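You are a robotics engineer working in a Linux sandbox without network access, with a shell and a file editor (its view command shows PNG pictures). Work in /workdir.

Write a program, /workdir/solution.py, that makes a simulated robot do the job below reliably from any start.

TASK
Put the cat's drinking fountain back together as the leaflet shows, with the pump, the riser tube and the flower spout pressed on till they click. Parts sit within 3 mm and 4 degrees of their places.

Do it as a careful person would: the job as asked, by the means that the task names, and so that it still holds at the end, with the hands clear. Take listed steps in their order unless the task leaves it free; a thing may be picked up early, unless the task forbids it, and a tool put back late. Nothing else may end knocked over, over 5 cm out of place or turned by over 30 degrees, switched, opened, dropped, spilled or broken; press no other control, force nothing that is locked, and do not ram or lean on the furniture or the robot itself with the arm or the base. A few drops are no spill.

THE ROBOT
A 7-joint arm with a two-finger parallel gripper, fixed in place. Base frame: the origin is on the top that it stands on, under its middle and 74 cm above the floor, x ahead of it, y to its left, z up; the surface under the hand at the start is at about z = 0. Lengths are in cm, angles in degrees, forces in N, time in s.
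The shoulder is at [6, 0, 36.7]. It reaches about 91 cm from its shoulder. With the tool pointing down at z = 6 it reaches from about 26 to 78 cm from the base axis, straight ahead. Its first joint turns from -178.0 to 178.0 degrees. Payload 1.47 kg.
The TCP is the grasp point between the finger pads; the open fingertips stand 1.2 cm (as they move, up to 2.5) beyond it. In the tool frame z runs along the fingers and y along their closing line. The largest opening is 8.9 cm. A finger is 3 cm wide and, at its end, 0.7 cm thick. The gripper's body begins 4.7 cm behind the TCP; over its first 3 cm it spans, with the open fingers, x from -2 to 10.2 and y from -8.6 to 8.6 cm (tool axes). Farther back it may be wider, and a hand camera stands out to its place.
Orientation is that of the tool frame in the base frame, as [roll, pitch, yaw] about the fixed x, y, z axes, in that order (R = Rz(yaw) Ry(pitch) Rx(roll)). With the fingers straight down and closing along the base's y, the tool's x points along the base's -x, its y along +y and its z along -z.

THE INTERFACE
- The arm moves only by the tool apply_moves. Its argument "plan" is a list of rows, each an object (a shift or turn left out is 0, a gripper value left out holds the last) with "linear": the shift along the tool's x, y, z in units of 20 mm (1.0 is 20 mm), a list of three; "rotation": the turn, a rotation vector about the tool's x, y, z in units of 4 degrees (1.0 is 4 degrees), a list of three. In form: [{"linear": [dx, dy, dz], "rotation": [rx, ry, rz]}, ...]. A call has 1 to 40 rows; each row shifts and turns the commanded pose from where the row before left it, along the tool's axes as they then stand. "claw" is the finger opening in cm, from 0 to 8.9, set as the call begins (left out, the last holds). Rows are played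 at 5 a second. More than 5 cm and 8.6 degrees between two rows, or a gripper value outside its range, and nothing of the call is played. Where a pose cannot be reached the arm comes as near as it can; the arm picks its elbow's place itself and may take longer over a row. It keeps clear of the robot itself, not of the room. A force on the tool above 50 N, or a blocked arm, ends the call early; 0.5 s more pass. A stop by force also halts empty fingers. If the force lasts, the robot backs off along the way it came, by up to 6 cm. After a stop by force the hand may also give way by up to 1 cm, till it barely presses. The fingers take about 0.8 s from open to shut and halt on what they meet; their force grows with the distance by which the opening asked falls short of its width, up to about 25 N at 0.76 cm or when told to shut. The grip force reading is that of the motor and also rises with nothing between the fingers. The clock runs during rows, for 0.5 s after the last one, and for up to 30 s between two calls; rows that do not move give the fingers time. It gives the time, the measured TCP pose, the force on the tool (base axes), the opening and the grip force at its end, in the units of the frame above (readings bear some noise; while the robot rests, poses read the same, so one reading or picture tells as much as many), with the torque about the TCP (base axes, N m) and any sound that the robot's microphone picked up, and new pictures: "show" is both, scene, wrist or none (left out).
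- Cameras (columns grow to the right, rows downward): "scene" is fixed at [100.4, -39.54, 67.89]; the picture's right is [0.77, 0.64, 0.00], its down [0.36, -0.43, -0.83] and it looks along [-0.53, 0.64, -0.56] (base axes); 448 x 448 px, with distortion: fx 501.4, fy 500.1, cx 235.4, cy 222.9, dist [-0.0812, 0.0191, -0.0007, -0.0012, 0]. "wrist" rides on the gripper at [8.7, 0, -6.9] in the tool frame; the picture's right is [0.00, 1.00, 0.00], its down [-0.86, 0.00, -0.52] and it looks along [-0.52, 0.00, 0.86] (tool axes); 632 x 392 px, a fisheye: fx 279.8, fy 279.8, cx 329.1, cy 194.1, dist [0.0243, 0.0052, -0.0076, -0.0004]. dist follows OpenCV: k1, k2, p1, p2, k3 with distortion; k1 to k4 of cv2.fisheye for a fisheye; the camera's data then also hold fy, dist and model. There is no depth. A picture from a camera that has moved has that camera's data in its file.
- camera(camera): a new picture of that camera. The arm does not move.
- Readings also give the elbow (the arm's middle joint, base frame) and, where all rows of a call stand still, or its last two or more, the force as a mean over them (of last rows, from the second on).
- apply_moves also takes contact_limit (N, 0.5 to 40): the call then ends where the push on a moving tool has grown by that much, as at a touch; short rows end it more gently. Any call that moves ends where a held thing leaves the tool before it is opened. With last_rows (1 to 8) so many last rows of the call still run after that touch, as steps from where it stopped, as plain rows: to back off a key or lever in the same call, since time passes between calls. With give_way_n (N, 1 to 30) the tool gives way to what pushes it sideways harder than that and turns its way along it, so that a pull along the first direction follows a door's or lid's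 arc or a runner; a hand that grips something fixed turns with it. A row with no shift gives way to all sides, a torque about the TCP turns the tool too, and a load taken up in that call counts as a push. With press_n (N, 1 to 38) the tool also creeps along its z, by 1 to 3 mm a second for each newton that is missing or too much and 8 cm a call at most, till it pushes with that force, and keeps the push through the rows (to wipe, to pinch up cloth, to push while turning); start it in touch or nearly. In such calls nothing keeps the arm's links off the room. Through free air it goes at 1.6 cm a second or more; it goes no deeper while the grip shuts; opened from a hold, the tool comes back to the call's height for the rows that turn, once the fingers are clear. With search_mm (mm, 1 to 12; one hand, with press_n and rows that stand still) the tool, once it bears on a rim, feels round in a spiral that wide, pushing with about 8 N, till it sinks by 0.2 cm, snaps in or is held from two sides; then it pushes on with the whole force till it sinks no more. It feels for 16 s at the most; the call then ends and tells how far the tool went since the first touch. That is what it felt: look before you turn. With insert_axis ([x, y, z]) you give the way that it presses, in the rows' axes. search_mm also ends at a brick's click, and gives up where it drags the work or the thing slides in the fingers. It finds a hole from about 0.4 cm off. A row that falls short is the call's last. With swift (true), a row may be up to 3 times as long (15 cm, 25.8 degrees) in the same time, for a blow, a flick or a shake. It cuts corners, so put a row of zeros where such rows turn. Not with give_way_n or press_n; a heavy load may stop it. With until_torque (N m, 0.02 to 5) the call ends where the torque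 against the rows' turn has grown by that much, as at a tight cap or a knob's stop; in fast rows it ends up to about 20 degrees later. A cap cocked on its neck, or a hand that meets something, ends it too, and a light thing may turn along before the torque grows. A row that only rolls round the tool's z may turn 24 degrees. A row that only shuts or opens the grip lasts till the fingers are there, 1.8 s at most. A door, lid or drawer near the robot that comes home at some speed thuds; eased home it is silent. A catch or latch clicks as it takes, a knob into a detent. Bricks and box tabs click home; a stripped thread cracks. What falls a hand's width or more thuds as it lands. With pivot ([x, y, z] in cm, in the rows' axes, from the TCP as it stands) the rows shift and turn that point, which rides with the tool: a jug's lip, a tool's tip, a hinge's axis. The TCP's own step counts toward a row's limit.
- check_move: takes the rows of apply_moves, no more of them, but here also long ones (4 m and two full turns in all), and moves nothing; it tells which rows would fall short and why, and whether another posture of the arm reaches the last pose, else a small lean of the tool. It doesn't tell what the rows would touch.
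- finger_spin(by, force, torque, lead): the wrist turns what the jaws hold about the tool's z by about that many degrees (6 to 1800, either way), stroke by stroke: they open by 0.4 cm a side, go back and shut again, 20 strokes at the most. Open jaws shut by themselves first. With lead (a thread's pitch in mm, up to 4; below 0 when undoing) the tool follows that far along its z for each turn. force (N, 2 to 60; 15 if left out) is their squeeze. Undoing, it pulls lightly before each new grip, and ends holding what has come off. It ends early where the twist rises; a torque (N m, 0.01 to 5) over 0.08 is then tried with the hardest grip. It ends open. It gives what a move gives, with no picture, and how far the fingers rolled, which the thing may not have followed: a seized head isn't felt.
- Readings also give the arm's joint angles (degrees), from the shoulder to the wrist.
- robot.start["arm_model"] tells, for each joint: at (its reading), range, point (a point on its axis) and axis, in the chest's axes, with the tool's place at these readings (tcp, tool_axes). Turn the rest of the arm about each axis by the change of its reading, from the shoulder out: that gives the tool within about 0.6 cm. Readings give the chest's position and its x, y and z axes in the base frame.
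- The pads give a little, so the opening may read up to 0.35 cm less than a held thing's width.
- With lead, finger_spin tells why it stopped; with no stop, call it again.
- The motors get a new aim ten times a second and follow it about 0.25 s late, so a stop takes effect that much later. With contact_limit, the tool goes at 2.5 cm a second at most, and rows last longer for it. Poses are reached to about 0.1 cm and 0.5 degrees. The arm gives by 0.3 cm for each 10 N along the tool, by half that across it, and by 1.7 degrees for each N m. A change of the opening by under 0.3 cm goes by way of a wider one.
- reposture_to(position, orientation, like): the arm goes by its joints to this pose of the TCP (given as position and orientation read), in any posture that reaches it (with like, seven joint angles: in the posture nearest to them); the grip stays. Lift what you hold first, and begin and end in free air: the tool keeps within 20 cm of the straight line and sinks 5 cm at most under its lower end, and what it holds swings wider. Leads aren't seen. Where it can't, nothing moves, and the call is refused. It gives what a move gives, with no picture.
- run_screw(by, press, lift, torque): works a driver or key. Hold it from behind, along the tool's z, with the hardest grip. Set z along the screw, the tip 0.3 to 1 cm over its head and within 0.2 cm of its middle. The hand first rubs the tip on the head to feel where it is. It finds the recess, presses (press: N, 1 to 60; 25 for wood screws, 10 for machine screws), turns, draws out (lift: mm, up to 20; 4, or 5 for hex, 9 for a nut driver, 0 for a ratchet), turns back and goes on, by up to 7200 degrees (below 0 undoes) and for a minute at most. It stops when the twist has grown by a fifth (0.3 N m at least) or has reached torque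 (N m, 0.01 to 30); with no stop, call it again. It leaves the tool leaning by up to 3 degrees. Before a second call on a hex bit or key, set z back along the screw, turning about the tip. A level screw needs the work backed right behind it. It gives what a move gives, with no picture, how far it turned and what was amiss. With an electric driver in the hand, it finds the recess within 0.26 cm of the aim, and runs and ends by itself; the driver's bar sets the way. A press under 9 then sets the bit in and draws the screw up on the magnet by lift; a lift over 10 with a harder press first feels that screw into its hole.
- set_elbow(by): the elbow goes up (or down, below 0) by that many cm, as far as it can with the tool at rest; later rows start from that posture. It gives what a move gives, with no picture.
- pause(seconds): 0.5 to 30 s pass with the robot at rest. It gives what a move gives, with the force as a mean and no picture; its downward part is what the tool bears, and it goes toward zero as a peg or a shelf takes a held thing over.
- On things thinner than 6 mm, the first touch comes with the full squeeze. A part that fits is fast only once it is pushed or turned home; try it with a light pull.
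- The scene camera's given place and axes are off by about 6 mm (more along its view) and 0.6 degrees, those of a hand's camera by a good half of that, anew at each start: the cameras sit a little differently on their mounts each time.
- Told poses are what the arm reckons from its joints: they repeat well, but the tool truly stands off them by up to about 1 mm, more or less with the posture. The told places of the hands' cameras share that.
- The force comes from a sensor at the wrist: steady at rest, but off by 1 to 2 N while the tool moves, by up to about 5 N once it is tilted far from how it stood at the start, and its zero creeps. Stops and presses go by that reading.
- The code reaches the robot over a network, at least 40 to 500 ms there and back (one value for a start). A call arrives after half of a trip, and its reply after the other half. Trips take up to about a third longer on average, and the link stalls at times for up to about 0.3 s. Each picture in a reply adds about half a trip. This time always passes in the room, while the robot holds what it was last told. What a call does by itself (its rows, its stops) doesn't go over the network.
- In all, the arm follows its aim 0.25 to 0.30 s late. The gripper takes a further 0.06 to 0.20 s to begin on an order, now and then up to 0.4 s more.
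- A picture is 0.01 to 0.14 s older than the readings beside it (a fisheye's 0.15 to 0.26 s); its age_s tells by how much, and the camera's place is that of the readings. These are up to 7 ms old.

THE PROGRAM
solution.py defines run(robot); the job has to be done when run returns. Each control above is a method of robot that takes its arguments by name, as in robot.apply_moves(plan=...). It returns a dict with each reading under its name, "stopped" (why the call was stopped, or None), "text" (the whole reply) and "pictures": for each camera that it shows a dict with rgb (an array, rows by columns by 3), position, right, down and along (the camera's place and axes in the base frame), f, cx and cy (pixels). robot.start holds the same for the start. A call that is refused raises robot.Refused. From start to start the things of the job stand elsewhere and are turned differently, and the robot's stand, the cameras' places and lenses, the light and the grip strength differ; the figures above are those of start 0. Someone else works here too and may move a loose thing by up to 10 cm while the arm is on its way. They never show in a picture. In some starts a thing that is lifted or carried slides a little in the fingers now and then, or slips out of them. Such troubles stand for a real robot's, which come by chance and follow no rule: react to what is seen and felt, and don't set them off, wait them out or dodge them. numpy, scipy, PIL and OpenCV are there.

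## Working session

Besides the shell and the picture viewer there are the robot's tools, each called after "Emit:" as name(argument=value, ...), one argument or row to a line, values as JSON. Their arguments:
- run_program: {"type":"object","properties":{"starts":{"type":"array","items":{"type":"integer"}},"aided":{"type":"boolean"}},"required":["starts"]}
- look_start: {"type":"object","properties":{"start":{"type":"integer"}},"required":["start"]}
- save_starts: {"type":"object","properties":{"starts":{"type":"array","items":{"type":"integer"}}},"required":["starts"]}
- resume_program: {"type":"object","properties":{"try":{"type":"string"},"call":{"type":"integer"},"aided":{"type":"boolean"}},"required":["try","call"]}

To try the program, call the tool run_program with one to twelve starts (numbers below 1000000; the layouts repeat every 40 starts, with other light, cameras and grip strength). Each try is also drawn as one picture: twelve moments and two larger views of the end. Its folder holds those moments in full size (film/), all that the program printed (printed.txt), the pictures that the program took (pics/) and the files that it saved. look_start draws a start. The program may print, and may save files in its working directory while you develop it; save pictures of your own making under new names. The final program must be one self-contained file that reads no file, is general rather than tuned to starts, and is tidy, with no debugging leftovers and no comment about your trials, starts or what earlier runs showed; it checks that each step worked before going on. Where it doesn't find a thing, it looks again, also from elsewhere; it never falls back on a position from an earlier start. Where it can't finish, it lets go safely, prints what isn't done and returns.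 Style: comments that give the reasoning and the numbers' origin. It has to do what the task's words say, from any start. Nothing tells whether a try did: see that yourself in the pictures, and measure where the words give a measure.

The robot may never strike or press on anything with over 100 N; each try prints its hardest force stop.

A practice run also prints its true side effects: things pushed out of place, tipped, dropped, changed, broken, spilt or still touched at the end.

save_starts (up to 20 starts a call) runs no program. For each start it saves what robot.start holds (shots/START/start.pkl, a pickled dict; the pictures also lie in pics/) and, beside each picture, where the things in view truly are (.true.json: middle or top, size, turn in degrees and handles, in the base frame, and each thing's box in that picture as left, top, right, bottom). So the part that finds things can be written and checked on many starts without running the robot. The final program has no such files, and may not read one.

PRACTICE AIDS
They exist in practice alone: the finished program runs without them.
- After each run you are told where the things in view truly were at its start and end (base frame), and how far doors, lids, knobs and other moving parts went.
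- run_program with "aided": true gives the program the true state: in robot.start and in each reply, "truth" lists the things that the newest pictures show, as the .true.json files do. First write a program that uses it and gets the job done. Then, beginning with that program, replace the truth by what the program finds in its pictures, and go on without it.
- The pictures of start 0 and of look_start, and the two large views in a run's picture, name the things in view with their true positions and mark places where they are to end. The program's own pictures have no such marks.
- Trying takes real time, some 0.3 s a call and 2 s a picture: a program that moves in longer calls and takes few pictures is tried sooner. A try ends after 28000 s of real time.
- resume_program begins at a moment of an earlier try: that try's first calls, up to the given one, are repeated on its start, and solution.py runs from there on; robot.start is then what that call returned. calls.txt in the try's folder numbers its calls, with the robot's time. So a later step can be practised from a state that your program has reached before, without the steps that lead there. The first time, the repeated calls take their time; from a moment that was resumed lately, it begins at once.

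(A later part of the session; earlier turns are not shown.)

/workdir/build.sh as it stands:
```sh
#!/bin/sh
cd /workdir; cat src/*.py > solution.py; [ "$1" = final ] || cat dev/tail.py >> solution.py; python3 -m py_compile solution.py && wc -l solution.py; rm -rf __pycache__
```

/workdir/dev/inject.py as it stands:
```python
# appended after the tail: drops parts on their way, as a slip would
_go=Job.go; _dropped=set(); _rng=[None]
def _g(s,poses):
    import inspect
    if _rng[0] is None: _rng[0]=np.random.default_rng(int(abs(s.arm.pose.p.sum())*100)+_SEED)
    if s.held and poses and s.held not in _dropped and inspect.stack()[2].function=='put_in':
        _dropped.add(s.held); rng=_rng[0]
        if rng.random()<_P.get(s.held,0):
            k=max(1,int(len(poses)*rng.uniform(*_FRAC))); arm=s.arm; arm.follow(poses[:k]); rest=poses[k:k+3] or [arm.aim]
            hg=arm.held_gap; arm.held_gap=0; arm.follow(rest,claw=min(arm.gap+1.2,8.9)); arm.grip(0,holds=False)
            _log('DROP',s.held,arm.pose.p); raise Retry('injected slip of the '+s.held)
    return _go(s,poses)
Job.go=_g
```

```bash
cd /workdir; cat src/2_view.py
```

```text
# ---------------------------------------------------------------- pictures

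CAMERA_MOUNT = Pose(np.array([8.7, 0.0, -6.9]),
                    np.array([[0, -0.8551, -0.5184], [1, 0, 0], [0, -0.5184, 0.8551]]))
# Against the table's wood, neutral grey has these log(red/green) and log(blue/green).
GREY = np.array([-0.24, 0.39])


def fingertip(gap):
    """How far the fingertips stand beyond the TCP; they swing forward as they shut."""
    return float(np.interp(gap, [0, 1.5, 2.6, 3.4, 4.5, 5.5, 7, 8.9],
                           [2.45, 2.54, 2.53, 2.47, 2.36, 2.2, 1.88, 1.24]))


def finger_blocks(gap):
    """Corners of the convex pieces of both fingers, in the tool's axes."""
    # Each section: distance behind the tip, half width, inner and outer side from the pad.
    pieces = (((0, 1.5, 0, 0.7), (1.8, 1.5, 0, 0.8)),
              ((1.8, 1.5, 0, 1.3), (3.8, 1.5, 0, 1.4)),
              ((3.8, 1.6, 0, 1.9), (5.3, 1.6, 0.2, 3.3), (7.0, 1.8, 0.2, 4.1)))
    return [np.array([[sx * half, side * (gap / 2 + y), fingertip(gap) - back]
                      for back, half, *sides in piece for y in sides for sx in (-1, 1)])
            for piece in pieces for side in (-1, 1)]


class View:
    """A picture with its camera. Colours are taken relative to the table's wood, which makes
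    them independent of the light and the camera's colour cast."""

    def __init__(self, picture, gap=None, mount=np.zeros(6), wood=None):
        self.rgb = picture["rgb"]
        axes = np.column_stack([picture["right"], picture["down"], picture["along"]])
        self.told = Pose(np.array(picture["position"], float), Rotation.from_matrix(axes).as_matrix())
        self.focal = np.array([picture["f"], picture.get("fy", picture["f"])])
        self.centre = np.array([picture["cx"], picture["cy"]])
        self.dist = np.array(picture.get("dist", np.zeros(5)), float)
        self.fisheye = picture.get("model") == "fisheye"
        self.set_mount(mount)
        self.valid = np.ones(self.rgb.shape[:2], np.uint8)
        if gap is not None:
            self._mask_hand(gap)
        hsv = cv2.cvtColor(self.rgb, cv2.COLOR_RGB2HSV)
        orange = (hsv[..., 0] >= 7) & (hsv[..., 0] <= 25) & (hsv[..., 1] > 75) & (hsv[..., 2] > 60)
        enough = orange.mean() > 0.05 or wood is None
        self.wood = np.median(self.rgb[orange], 0) if enough else wood
        # Balanced so that grey has three equal values and the wood's green is 128.
        balance = 128 / self.wood / np.exp([GREY[0], 0, GREY[1]])
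        red, green, blue = cv2.split((self.rgb * balance).astype(np.float32))
        self.channels = {"light": (red + green + blue) / 3, "cool": blue - red,
                         "green": green - (red + blue) / 2, "yellow": (red + green) / 2 - blue}
        self._classes = None

    def set_mount(self, mount):
        """Corrects the told camera pose by a shift and a turn in the camera's own axes."""
        self.mount = mount
        self.camera = self.told @ Pose(mount[:3], turn(mount[3:]))

    def _mask(self, points):
        cv2.fillConvexPoly(self.valid, cv2.convexHull(np.round(self.project(points)).astype(np.int32)), 0)

    def without(self, points):
        """The view less what a convex thing with these corners hides."""
        view = copy(self)
        view.valid = self.valid.copy()
        view._mask(points)
        return view

    def _mask_hand(self, gap):
        tool = self.told @ CAMERA_MOUNT.inverse()
        for block in finger_blocks(gap):
            self._mask(tool.of(block))
        rows, columns = np.indices(self.valid.shape)
        # The hand's body fills the last rows, and the lens's circle ends at 1.1 rad.
        self.valid[-30:] = 0
        self.valid[np.hypot(columns - self.centre[0], rows - self.centre[1]) > 1.1 * self.focal[0]] = 0
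        self.valid = cv2.erode(self.valid, np.ones((7, 7), np.uint8))

    def project(self, points):
        q = (points - self.camera.p) @ self.camera.R
        k = self.dist
        if self.fisheye:
            side = np.hypot(q[..., 0], q[..., 1]) + 1e-9
            a = np.minimum(np.arctan2(side, q[..., 2]), 1.5)
            a2 = a * a
            m = q[..., :2] * (a * (1 + a2 * (k[0] + a2 * (k[1] + a2 * (k[2] + a2 * k[3])))) / side)[..., None]
        else:
            m = q[..., :2] / np.maximum(q[..., 2:], 1e-3)
            r2 = np.minimum((m * m).sum(-1, keepdims=True), 1.5)
            m = m * (1 + r2 * (k[0] + r2 * k[1]))
        return m * self.focal + self.centre

    @staticmethod
    def sample(image, pixels):
        pixels = np.clip(pixels, -9, 9999).astype(np.float32)
        return cv2.remap(image, pixels[..., 0], pixels[..., 1], cv2.INTER_LINEAR)

    def sees(self, pixels):
        return self.sample(self.valid, pixels) > 0

    @property
    def classes(self):
        """For each colour class, how well each pixel fits it, from 0 to 1."""
        if self._classes is None:
            smooth = cv2.GaussianBlur(self.rgb.astype(np.float32), (0, 0), 0.6)
            logs = np.log((smooth + 4) / (self.wood + 4)).astype(np.float32)
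            level = logs[..., 1]
            u, v = logs[..., 0] - level, logs[..., 2] - level
            cool = (u * GREY[0] + v * GREY[1]) / (GREY @ GREY)      # wood 0, grey 1, foam 2.5
            green = -(u * GREY[1] - v * GREY[0]) / np.hypot(*GREY)  # 0 from wood to grey
            plain = ramp(np.abs(green), 0.2, 0.1)
            grey = plain * ramp(cool, 0.3, 0.6) * ramp(cool, 1.7, 1.35)
            found = {"wood": plain * ramp(cool, 0.55, 0.3) * ramp(level, -1.6, -1.2),
                     "pale": grey * ramp(level, -0.75, -0.35),
                     "dark": grey * ramp(level, -0.05, -0.35),
                     "teal": ramp(cool, 1.0, 1.3) * ramp(green, 0.04, 0.1) * ramp(cool, 2.3, 2.0),
                     "blue": ramp(cool, 1.4, 1.9),
                     "green": ramp(green, 0.15, 0.35) * ramp(cool, -0.2, 0.2) * ramp(cool, 1.7, 1.3),
                     "yellow": ramp(cool, -0.1, -0.4) * ramp(green, 0.1, 0.2)}
            # In the basin all is grey, and a part only stands out against what lies round it.
            above = level - (cv2.medianBlur(np.uint8(np.clip(60 * level + 150, 0, 255)), 51) - 150.0) / 60
            found.update(darker=grey * ramp(above, -0.1, -0.3), paler=grey * ramp(above, 0.02, 0.12))
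            self._classes = {name: image.astype(np.float32) for name, image in found.items()}
        return self._classes


# ---------------------------------------------------------------- finding things by colour

# What each thing shows when seen from above: rings of (class, height, inner and outer radius,
# share of the ring that must be of that class). The wood around a thing tells it from its
# picture on the leaflet.
LOOKS = {
    "basin": (("teal", 7.2, 7.9, 8.6, 0.5), ("pale", 7.2, 0, 7.2, 0.6), ("wood", 0, 9.5, 12, 0.5)),
    "basin with tube": (("teal", 7.2, 7.9, 8.6, 0.5), ("pale", 9, 0, 0.6, 0.7), ("wood", 0, 9.5, 12, 0.5)),
    "basin with lid": (("pale", 7.5, 2, 8.3, 0.9), ("wood", 7.5, 9, 10, 0.7)),
    "plant": (("pale", 0, 0, 5, 1), ("pale", 5, 0, 6, 1), ("green", 18, 0, 12, 0.8), ("green", 26, 0, 8, 0.8),
              ("wood", 0, 6.5, 9, 0.6)),
    "pump": (("dark", 1.2, 0, 1.4, 1), ("dark", 2.4, 0, 1.5, 1), ("wood", 0, 3, 4, 0.7)),
    "foam": (("blue", 1.2, 0, 0.9, 1), ("blue", 2.4, 0, 0.8, 1), ("wood", 0, 2.4, 3.4, 0.6)),
    "tube": (("pale", 0.3, 0.7, 1.1, 0.6), ("pale", 6.5, 0, 0.6, 0.7), ("wood", 0, 1.5, 2.5, 0.9),
             ("wood", 5.5, 1.2, 2, 0.9)),
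    "carrier": (("pale", 1.2, 2, 6, 0.95), ("pale", 1.2, 6.8, 7.6, 1), ("wood", 0, 8, 8.8, 0.9)),
    "filter": (("dark", 1.2, 2.5, 6.6, 0.85), ("green", 2.4, 1.2, 2.1, 0.6), ("wood", 0, 7.4, 8.6, 0.6)),
    "lid": (("pale", 1.2, 2, 6, 0.9), ("pale", 1.2, 7.7, 8.4, 1), ("wood", 0, 8.9, 9.7, 0.8)),
    "flower": (("yellow", 2.4, 0, 0.7, 1), ("pale", 2, 1.3, 1.9, 0.9), ("wood", 0, 2.7, 3.7, 0.6)),
}
# What a part that has fallen shows round its middle, however it lies: (class, radius, share).
FALLEN_LOOKS = {"pump": (("dark", 1.4, 1),), "foam": (("blue", 0.9, 1),),
                "tube": (("pale", 0.6, 1), ("pale", 3.4, 0.3)), "carrier": (("pale", 7, 0.9),),
                "filter": (("dark", 6.3, 0.8), ("green", 2, 0.4)), "lid": (("pale", 7.5, 0.9),),
                "flower": (("yellow", 0.7, 0.8), ("pale", 2.2, 0.5))}
AGAINST_GREY = {"dark": "darker", "pale": "paler"}


class Chart:
    """A square of the table on which the colours of several views are brought together."""

    def __init__(self, views, middle, reach, cell):
        self.views, self.cell = views, cell
        steps = np.arange(-reach, reach + cell / 2, cell)
        self.xy = np.stack(np.meshgrid(middle[0] + steps, middle[1] + steps, indexing="ij"), -1)
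        self._pixels, self._layers = {}, {}

    def layer(self, name, z):
        """How far the views agree on a class at this height. Wood counts if any view sees it,
        as the others may have had something in their way."""
        if z not in self._pixels:
            points = np.dstack([self.xy, np.full(self.xy.shape[:2], z)])
            self._pixels[z] = []
            for view in self.views:
                pixels = view.project(points)
                sharpness = (view.focal[0] / np.linalg.norm(points - view.camera.p, axis=-1)) ** 2
                self._pixels[z].append((pixels, view.sees(pixels) * sharpness))
        if (name, z) not in self._layers:
            weights = np.array([weight for _, weight in self._pixels[z]])
            values = np.array([view.sample(view.classes[name], pixels)
                               for view, (pixels, _) in zip(self.views, self._pixels[z])])
            seen = weights.sum(0)
            merged = (values * (weights > 0)).max(0) if name == "wood" else (values * weights).sum(0) / (seen + 1e-9)
            self._layers[name, z] = merged.astype(np.float32), (seen > 0).astype(np.float32)
        return self._layers[name, z]

    def score(self, look):
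        total = 1.0
        for name, z, inner, outer, share in look:
            steps = np.arange(-int(outer / self.cell), int(outer / self.cell) + 1) * self.cell
            radius = np.hypot(*np.meshgrid(steps, steps))
            ring = ((radius >= inner) & (radius <= outer)).astype(np.float32)
            value, seen = (cv2.filter2D(a, -1, ring / ring.sum(), borderType=cv2.BORDER_CONSTANT)
                           for a in self.layer(name, z))
            # A ring may be half out of view; a small slope above the share keeps the peak sharp.
            mean = np.maximum(value, 0) / np.maximum(seen, 0.5)
            total = total * (0.85 * np.minimum(mean / share, 1) + 0.15 * mean)
        return total

    def candidates(self, look, allowed=True, count=1, least=0.12, lifts=(0,)):
        """The best of the allowed places, each with the lift by which the look fits best."""
        scores = np.array([self.score([(name, z + lift, *ring) for name, z, *ring in look]) for lift in lifts])
        score, found = scores.max(0) * allowed, []
        while len(found) < count and score.max() > least:
            best = np.unravel_index(score.argmax(), score.shape)
            away = np.linalg.norm(self.xy - self.xy[best], axis=-1)
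            layer = scores[(slice(None), *best)].argmax()
            top = (away < 1.5) & (scores[layer] > 0.93 * score[best])
            found.append(at_height(self.xy[top].mean(0), lifts[layer]))
            score[away < 4] = 0
        return found
```

```bash
cd /workdir; ./build.sh final; md5sum solution.py /tmp/final_046.py; python3 -m pyflakes solution.py 2>&1 | head; grep -n -i "trial\|start [0-9]\|earlier\|debug\|TODO" solution.py | head; tail -12 solution.py
```

```text
1576 solution.py
a2c681b2d662e57bbaaaebac28739445  solution.py
a2c681b2d662e57bbaaaebac28739445  /tmp/final_046.py
python3.13: No module named pyflakes
                    self.set_aside()
                return


def run(robot):
    job = Job(robot)
    try:
        job.work()
    except (Stuck, robot.Refused) as trouble:
        job.let_go()
        left = [name for name in PARTS if name not in job.done]
        print(f"Stopped: {trouble}. Not in place: {', '.join(left) or 'none'}." + " A joint is open." * job.loose)
```

Emit:
run_program(
  starts=[134,135,136,137,138,139,140,141,142,143,144,145],
)

```text
start 134: the program ran to its end; ended at 367 s after 217 calls; force stops 0; side effects: none; picture: runs/051_start134/film.png
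truly, at the start (base frame, cm): fountain basin middle [31.1, -40.9, 3.6], turned -168.0 degrees; foam block middle [39.3, -18.7, 1.4], turned 60.0 degrees; filter carrier middle [64.3, -30.1, 1.0], turned -178.0 degrees; carbon filter middle [-9.8, -21.6, 1.2], turned 168.0 degrees; steel drinking lid middle [10.2, -41.8, 1.4], turned -177.0 degrees; cordless pump middle [46.8, -24.7, 2.0], turned -48.0 degrees; riser tube middle [44.3, -48.2, 3.5], turned 28.0 degrees; flower spout middle [35.5, -8.3, 1.4], turned 60.0 degrees
truly, at the end (base frame, cm): fountain basin middle [30.9, -40.8, 3.6], turned -169.0 degrees; steel drinking lid middle [31.0, -40.9, 8.1], turned -153.0 degrees; flower spout middle [30.9, -40.8, 11.2], turned 13.0 degrees; leaflet middle [33.1, -64.8, 13.3], turned -175.0 degrees
the carrier was moved

start 135: the program ran to its end; ended at 436 s after 245 calls; force stops 0; side effects: none; picture: runs/051_start135/film.png
truly, at the start (base frame, cm): fountain basin middle [54.2, -10.0, 3.6], turned 92.0 degrees; foam block middle [40.4, -12.6, 1.4], turned 10.0 degrees; filter carrier middle [83.2, -23.9, 1.0], turned 172.0 degrees; carbon filter middle [22.5, -7.1, 1.2], turned 145.0 degrees; steel drinking lid middle [31.1, -27.3, 1.4], turned -180.0 degrees; cordless pump middle [62.7, -25.7, 2.0], turned 37.0 degrees; riser tube middle [54.4, -22.2, 3.5], turned -32.0 degrees; flower spout middle [46.3, -25.5, 1.4], turned 72.0 degrees; leaflet middle [52.1, -50.0, 13.3], turned 177.0 degrees
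truly, at the end (base frame, cm): fountain basin middle [54.2, -10.0, 3.6], turned 92.0 degrees; steel drinking lid middle [54.3, -10.0, 8.1], turned -178.0 degrees; flower spout middle [54.2, -10.0, 11.2], turned 137.0 degrees; leaflet middle [52.1, -50.0, 13.3], turned 177.0 degrees

start 136: the program ran to its end; ended at 494 s after 328 calls; force stops 0; side effects: none; picture: runs/051_start136/film.png
truly, at the start (base frame, cm): fountain basin middle [40.0, 33.0, 3.6], turned 0.0 degrees; foam block middle [37.2, 12.7, 1.4], turned -29.0 degrees; filter carrier middle [12.4, 37.6, 1.0], turned 15.0 degrees; carbon filter middle [79.1, 21.3, 1.2], turned -9.0 degrees; steel drinking lid middle [60.0, 40.5, 1.4], turned -1.0 degrees; cordless pump middle [41.4, 46.5, 2.0], turned 111.0 degrees; riser tube middle [43.1, 19.1, 3.5], turned 31.0 degrees; flower spout middle [32.7, 47.3, 1.4], turned -54.0 degrees; fern middle [-4.0, 56.0, 17.0], turned 130.0 degrees; leaflet middle [41.0, 63.0, 13.3], turned 3.0 degrees
truly, at the end (base frame, cm): fountain basin middle [39.9, 32.9, 3.6], turned -1.0 degrees; steel drinking lid middle [40.0, 32.9, 8.1], turned 15.0 degrees; flower spout middle [39.9, 32.9, 11.2], turned -4.0 degrees; leaflet middle [41.0, 63.0, 13.3], turned 3.0 degrees
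the lid was moved
the part slipped out of the fingers
the part slipped out of the fingers

start 137: the program ran to its end; ended at 374 s after 227 calls; force stops 0; side effects: none; picture: runs/051_start137/film.png
truly, at the start (base frame, cm): fountain basin middle [36.1, 8.7, 3.6], turned -23.0 degrees; foam block middle [63.6, 20.8, 1.4], turned 161.0 degrees; filter carrier middle [16.3, 32.6, 1.0], turned 4.0 degrees; carbon filter middle [80.0, 14.3, 1.2], turned -32.0 degrees; steel drinking lid middle [62.2, 38.4, 1.4], turned 0.0 degrees; cordless pump middle [34.6, 30.7, 2.0], turned 85.0 degrees; riser tube middle [56.2, 10.9, 3.5], turned 64.0 degrees; flower spout middle [44.2, 32.0, 1.4], turned -134.0 degrees
truly, at the end (base frame, cm): fountain basin middle [36.1, 8.7, 3.6], turned -23.0 degrees; steel drinking lid middle [36.1, 8.8, 8.1], turned -8.0 degrees; flower spout middle [36.1, 8.7, 11.2], turned -158.0 degrees

start 138: the program ran to its end; ended at 89 s after 85 calls; force stops 21, the hardest at 78 N; side effects: cf basin is still touched; cf pump is still touched; picture: runs/051_start138/film.png
truly, at the start (base frame, cm): fountain basin middle [53.1, -18.1, 3.6], turned 2.0 degrees; foam block middle [47.5, -3.9, 1.4], turned -156.0 degrees; filter carrier middle [74.6, -7.3, 1.0], turned -85.0 degrees; carbon filter middle [13.1, -24.3, 1.2], turned 180.0 degrees; steel drinking lid middle [30.5, -35.6, 1.4], turned 174.0 degrees; cordless pump middle [61.0, -31.3, 2.0], turned 18.0 degrees; riser tube middle [50.5, -46.2, 3.5], turned 27.0 degrees; flower spout middle [52.2, -37.9, 1.4], turned 137.0 degrees
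truly, at the end (base frame, cm): fountain basin middle [44.3, -20.7, 3.6], turned 3.0 degrees; foam block middle [47.5, -3.9, 1.4], turned -156.0 degrees; filter carrier middle [74.6, -7.3, 1.0], turned -85.0 degrees; carbon filter middle [13.1, -24.3, 1.2], turned 180.0 degrees; steel drinking lid middle [30.5, -35.6, 1.4], turned 174.0 degrees; cordless pump middle [36.8, -14.4, 9.1], turned -3.0 degrees; riser tube middle [50.5, -46.2, 3.5], turned 27.0 degrees; flower spout middle [52.2, -37.9, 1.4], turned 137.0 degrees
d its limit at 72 N (the readings are from after the stop); the commanded pose is now the measured one
the arm stopped on its way: stopped in row 4: the force on the tool passed its limit at 58 N (the readings are from after the stop); the commanded pose is now the measured one
the arm stopped on its way: stopped in row 4: the force on the tool passed its limit at 64 N (the readings are from after the stop); the commanded pose is now the measured one
the arm stopped on its way: stopped in row 4: the force on the tool passed its limit at 78 N (the readings are from after the stop); the commanded pose is now the measured one
the arm stopped on its way: stopped in row 4: the force on the tool passed its limit at 54 N (the readings are from after the stop); the commanded pose is now the measured one
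the arm stopped on its way: stopped in row 4: the force on the tool passed its limit at 54 N (the readings are from after the stop); the commanded pose is now the measured one
the arm stopped on its way: stopped in row 4: the force on the tool passed its limit at 55 N (the readings are from after the stop); the commanded pose is now the measured one
the arm stopped on its way: stopped in row 4: the force on the tool passed its limit at 55 N (the readings are from after the stop); the commanded pose is now the measured one
the arm stopped on its way: stopped in row 4: the force on the tool passed its limit at 70 N (the readings are from after the stop); the commanded pose is now the measured one
the arm stopped on its way: stopped in row 4: the force on the tool passed its limit at 57 N (the readings are from after the stop); the commanded pose is now the measured one
the arm stopped on its way: stopped in row 4: the force on the tool passed its limit at 65 N (the readings are from after the stop); the commanded pose is now the measured one
the arm stopped on its way: stopped in row 4: the force on the tool passed its limit at 56 N (the readings are from after the stop); the commanded pose is now the measured one
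the arm stopped on its way: stopped in row 4: the force on the tool passed its limit at 63 N (the readings are from after the stop); the commanded pose is now the measured one
the arm stopped on its way: stopped in row 4: the force on the tool passed its limit at 54 N (the readings are from after the stop); the commanded pose is now the measured one
Stopped: the same step failed again and again. Not in place: pump, foam, tube, carrier, filter, lid, flower.

start 139: the program ran to its end; ended at 394 s after 248 calls; force stops 0; side effects: none; picture: runs/051_start139/film.png
truly, at the start (base frame, cm): fountain basin middle [28.0, -39.5, 3.6], turned -6.0 degrees; foam block middle [11.5, -32.0, 1.4], turned -81.0 degrees; filter carrier middle [36.6, -6.3, 1.0], turned -64.0 degrees; carbon filter middle [18.8, -73.2, 1.2], turned -103.0 degrees; steel drinking lid middle [40.3, -60.0, 1.4], turned -88.0 degrees; cordless pump middle [41.9, -32.6, 2.0], turned -73.0 degrees; riser tube middle [24.4, -54.5, 3.5], turned 102.0 degrees; flower spout middle [31.6, -24.8, 1.4], turned -168.0 degrees
truly, at the end (base frame, cm): fountain basin middle [28.0, -39.5, 3.6], turned -6.0 degrees; steel drinking lid middle [28.1, -39.6, 8.1], turned -96.0 degrees; flower spout middle [28.0, -39.5, 11.2], turned 84.0 degrees; leaflet middle [62.1, -42.0, 13.3], turned -86.0 degrees
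the flower was moved

start 140: the program ran to its end; ended at 481 s after 307 calls; force stops 0; side effects: none; picture: runs/051_start140/film.png
truly, at the start (base frame, cm): fountain basin middle [45.7, -27.7, 3.6], turned 180.0 degrees; foam block middle [47.7, -5.0, 1.4], turned -122.0 degrees; filter carrier middle [75.5, -33.2, 1.0], turned -153.0 degrees; carbon filter middle [6.5, -34.1, 1.2], turned -167.0 degrees; steel drinking lid middle [24.5, -35.5, 1.4], turned 180.0 degrees; cordless pump middle [39.7, -2.4, 2.0], turned 34.0 degrees; riser tube middle [47.9, -44.5, 3.5], turned 23.0 degrees; flower spout middle [37.9, -43.8, 1.4], turned -23.0 degrees
truly, at the end (base frame, cm): fountain basin middle [45.7, -27.7, 3.6], turned 180.0 degrees; steel drinking lid middle [45.7, -27.8, 8.1], turned -135.0 degrees; flower spout middle [45.7, -27.7, 11.2], turned -44.0 degrees; leaflet middle [49.1, -58.4, 13.3], turned -179.0 degrees
the part slipped out of the fingers
the part slipped out of the fingers

start 141: the program ran to its end; ended at 324 s after 210 calls; force stops 0; side effects: none; picture: runs/051_start141/film.png
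truly, at the start (base frame, cm): fountain basin middle [39.7, -27.3, 3.6], turned 177.0 degrees; foam block middle [26.7, -15.8, 1.4], turned 165.0 degrees; filter carrier middle [60.4, -12.8, 1.0], turned -68.0 degrees; carbon filter middle [1.2, -33.4, 1.2], turned -163.0 degrees; steel drinking lid middle [19.5, -35.5, 1.4], turned 180.0 degrees; cordless pump middle [44.4, -13.3, 2.0], turned -150.0 degrees; riser tube middle [27.3, -23.1, 3.5], turned -50.0 degrees; flower spout middle [54.2, -37.9, 1.4], turned -42.0 degrees
truly, at the end (base frame, cm): fountain basin middle [39.6, -27.2, 3.6], turned 177.0 degrees; steel drinking lid middle [39.6, -27.2, 8.1], turned -138.0 degrees; flower spout middle [39.6, -27.2, 11.2], turned -47.0 degrees; leaflet middle [41.7, -59.5, 13.3], turned 179.0 degrees

start 142: the program ran to its end; ended at 558 s after 316 calls; force stops 0; side effects: none; picture: runs/051_start142/film.png
truly, at the start (base frame, cm): fountain basin middle [33.9, 29.4, 3.6], turned -86.0 degrees; foam block middle [45.6, 44.5, 1.4], turned -135.0 degrees; filter carrier middle [44.9, 60.8, 1.0], turned -68.0 degrees; carbon filter middle [22.6, -2.4, 1.2], turned -75.0 degrees; steel drinking lid middle [40.5, 9.5, 1.4], turned -90.0 degrees; cordless pump middle [19.7, 40.9, 2.0], turned 142.0 degrees; riser tube middle [15.5, 48.8, 3.5], turned 179.0 degrees; flower spout middle [33.5, 42.8, 1.4], turned -98.0 degrees; leaflet middle [64.6, 27.5, 13.3], turned -90.0 degrees
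truly, at the end (base frame, cm): fountain basin middle [33.9, 29.4, 3.6], turned -86.0 degrees; steel drinking lid middle [33.9, 29.5, 8.1], turned -56.0 degrees; flower spout middle [33.9, 29.4, 11.2], turned -131.0 degrees; leaflet middle [64.6, 27.5, 13.3], turned -90.0 degrees
the part slipped out of the fingers
the part slipped out of the fingers

start 143: the program ran to its end; ended at 410 s after 249 calls; force stops 0; side effects: none; picture: runs/051_start143/film.png
truly, at the start (base frame, cm): fountain basin middle [29.2, -31.8, 3.6], turned 176.0 degrees; foam block middle [28.2, -8.3, 1.4], turned -45.0 degrees; filter carrier middle [61.5, -32.2, 1.0], turned 151.0 degrees; carbon filter middle [-9.1, -24.8, 1.2], turned 163.0 degrees; steel drinking lid middle [9.5, -40.5, 1.4], turned 180.0 degrees; cordless pump middle [44.7, -37.8, 2.0], turned 7.0 degrees; riser tube middle [47.6, -44.2, 3.5], turned 172.0 degrees; flower spout middle [31.8, -46.8, 1.4], turned 90.0 degrees
truly, at the end (base frame, cm): fountain basin middle [29.2, -31.8, 3.6], turned 176.0 degrees; steel drinking lid middle [29.2, -31.9, 8.1], turned -139.0 degrees; flower spout middle [29.2, -31.8, 11.2], turned 87.0 degrees; leaflet middle [34.2, -65.6, 13.3], turned 178.0 degrees

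start 144: the program ran to its end; ended at 319 s after 210 calls; force stops 0; side effects: none; picture: runs/051_start144/film.png
truly, at the start (base frame, cm): fountain basin middle [50.0, -23.1, 3.6], turned 180.0 degrees; foam block middle [35.5, -6.9, 1.4], turned -5.0 degrees; filter carrier middle [68.0, -0.1, 1.0], turned -147.0 degrees; carbon filter middle [9.7, -33.1, 1.2], turned -168.0 degrees; steel drinking lid middle [31.1, -24.1, 1.4], turned 179.0 degrees; cordless pump middle [41.5, -5.9, 2.0], turned -49.0 degrees; riser tube middle [62.5, -18.6, 3.5], turned 143.0 degrees; flower spout middle [42.3, -37.6, 1.4], turned -77.0 degrees; leaflet middle [52.4, -54.6, 13.3], turned -175.0 degrees
truly, at the end (base frame, cm): fountain basin middle [50.0, -23.1, 3.6], turned 180.0 degrees; steel drinking lid middle [50.1, -23.2, 8.1], turned -165.0 degrees; flower spout middle [50.0, -23.1, 11.2], turned 46.0 degrees; leaflet middle [52.4, -54.6, 13.3], turned -175.0 degrees

start 145: the program ran to its end; ended at 374 s after 229 calls; force stops 0; side effects: none; picture: runs/051_start145/film.png
truly, at the start (base frame, cm): fountain basin middle [54.0, -21.5, 3.6], turned 89.0 degrees; foam block middle [36.5, -36.2, 1.4], turned 150.0 degrees; filter carrier middle [79.9, -28.2, 1.0], turned 144.0 degrees; carbon filter middle [13.3, -25.7, 1.2], turned -165.0 degrees; steel drinking lid middle [34.2, -22.1, 1.4], turned 174.0 degrees; cordless pump middle [57.2, 1.0, 2.0], turned -85.0 degrees; riser tube middle [58.5, -7.8, 3.5], turned -25.0 degrees; flower spout middle [67.2, -12.0, 1.4], turned -61.0 degrees
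truly, at the end (base frame, cm): fountain basin middle [54.0, -21.5, 3.6], turned 89.0 degrees; steel drinking lid middle [54.0, -21.6, 8.1], turned -151.0 degrees; flower spout middle [54.0, -21.5, 11.2], turned -94.0 degrees; leaflet middle [52.6, -53.0, 13.3], turned -173.0 degrees
```

```bash
cd /workdir; cut -c1-150 runs/051_start138/printed.txt | head -8; sed -n '28,62p' runs/051_start138/calls.txt | tr '\n' ';'; ls runs/051_start138/pics | tail -8; ./build.sh
```

```text
the basin is no longer where it was
the arm stopped on its way: stopped in row 11: the force on the tool passed its limit at 51 N (the readings are from after the stop); the commanded po
the arm stopped on its way: stopped in row 4: the force on the tool passed its limit at 55 N (the readings are from after the stop); the commanded pos
the arm stopped on its way: stopped in row 4: the force on the tool passed its limit at 57 N (the readings are from after the stop); the commanded pos
the arm stopped on its way: stopped in row 4: the force on the tool passed its limit at 57 N (the readings are from after the stop); the commanded pos
the arm stopped on its way: stopped in row 4: the force on the tool passed its limit at 72 N (the readings are from after the stop); the commanded pos
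the arm stopped on its way: stopped in row 4: the force on the tool passed its limit at 58 N (the readings are from after the stop); the commanded pos
the arm stopped on its way: stopped in row 4: the force on the tool passed its limit at 64 N (the readings are from after the stop); the commanded pos
28 32.5 s camera;29 36.6 s check_move;30 38.0 s apply_moves;31 38.0 s check_move;32 44.1 s apply_moves;33 44.1 s camera;34 47.2 s apply_moves;35 47.3 s camera;36 50.1 s apply_moves;37 50.2 s camera;38 51.7 s apply_moves;39 53.5 s apply_moves;40 53.5 s camera;41 53.7 s check_move;42 56.7 s apply_moves;43 56.8 s camera;44 57.1 s check_move;45 59.9 s apply_moves;46 60.1 s check_move;47 61.4 s apply_moves;48 61.6 s check_move;49 62.9 s apply_moves;50 63.1 s check_move;51 64.3 s apply_moves;52 64.6 s check_move;53 65.8 s apply_moves;54 66.0 s check_move;55 67.2 s apply_moves;56 67.5 s check_move;57 68.7 s apply_moves;58 69.0 s check_move;59 70.2 s apply_moves;60 70.4 s check_move;61 71.7 s apply_moves;62 71.9 s check_move;041_wrist.json
041_wrist.png
044_wrist.json
044_wrist.png
047_wrist.json
047_wrist.png
051_wrist.json
051_wrist.png
1656 solution.py
```

View /workdir/runs/051_start138/film.png

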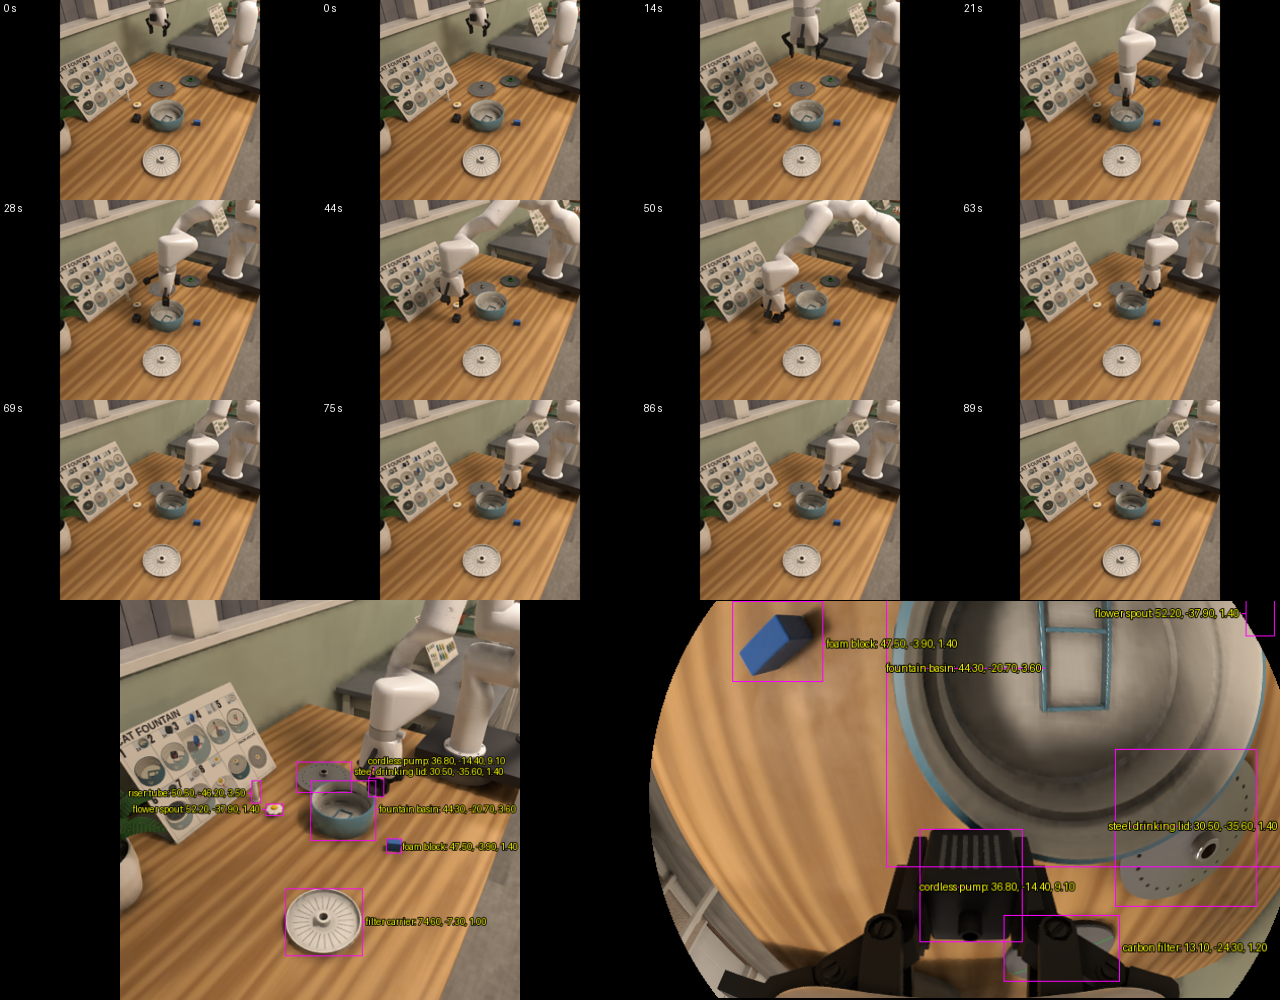

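Emit:
run_program(
  starts=[138],
  aided=true,
)

```text
start 138: the program ran to its end; ended at 306 s after 206 calls; force stops 0; side effects: none; picture: runs/052_start138/film.png
truly, at the start (base frame, cm): fountain basin middle [53.1, -18.1, 3.6], turned 2.0 degrees; foam block middle [47.5, -3.9, 1.4], turned -156.0 degrees; filter carrier middle [74.6, -7.3, 1.0], turned -85.0 degrees; carbon filter middle [13.1, -24.3, 1.2], turned 180.0 degrees; steel drinking lid middle [30.5, -35.6, 1.4], turned 174.0 degrees; cordless pump middle [61.0, -31.3, 2.0], turned 18.0 degrees; riser tube middle [50.5, -46.2, 3.5], turned 27.0 degrees; flower spout middle [52.2, -37.9, 1.4], turned 137.0 degrees
truly, at the end (base frame, cm): fountain basin middle [53.1, -18.1, 3.6], turned 2.0 degrees; steel drinking lid middle [53.1, -18.2, 8.1], turned -162.0 degrees; flower spout middle [53.1, -18.1, 11.2], turned 136.0 degrees
```

```bash
cd /workdir; grep -n "block(" src/*.py; ls runs/051_start138/pics/*.png | tr '\n' ' '; python3 - <<'E'
import glob,cv2,numpy as np
fs=sorted(glob.glob('/workdir/runs/051_start138/pics/*wrist.png'))[-8:]
ims=[cv2.putText(cv2.resize(cv2.imread(f),None,fx=.55,fy=.55),f[-13:-10],(5,20),0,.6,(255,0,255),2) for f in fs]
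cv2.imwrite('/tmp/m.png',np.vstack([np.hstack(ims[:4]),np.hstack(ims[4:])]))
E
cat dev/mk.sh dev/sub.py
```

```text
src/5_table.py:235:    def block(self, point):
runs/051_start138/pics/000_scene.png runs/051_start138/pics/000_wrist.png runs/051_start138/pics/001_scene.png runs/051_start138/pics/008_wrist.png runs/051_start138/pics/011_wrist.png runs/051_start138/pics/015_wrist.png runs/051_start138/pics/018_wrist.png runs/051_start138/pics/022_wrist.png runs/051_start138/pics/025_wrist.png runs/051_start138/pics/029_wrist.png runs/051_start138/pics/032_wrist.png runs/051_start138/pics/039_wrist.png runs/051_start138/pics/041_wrist.png runs/051_start138/pics/044_wrist.png runs/051_start138/pics/047_wrist.png runs/051_start138/pics/051_wrist.png #!/bin/sh
# mk.sh SEED 'dict of chances' 'frac range'
cd /workdir; ./build.sh; echo "_SEED=$1; _P=$2; _FRAC=${3:-(0.1,0.8)}" >> solution.py; cat dev/inject.py >> solution.py
def sub(p,*pairs):
    p=p if p[0]=='/' else '/workdir/'+p
    s=open(p).read()
    for a,b in zip(pairs[::2],pairs[1::2]):
        assert a in s,(p,a); s=s.replace(a,b)
    open(p,'w').write(s)
```

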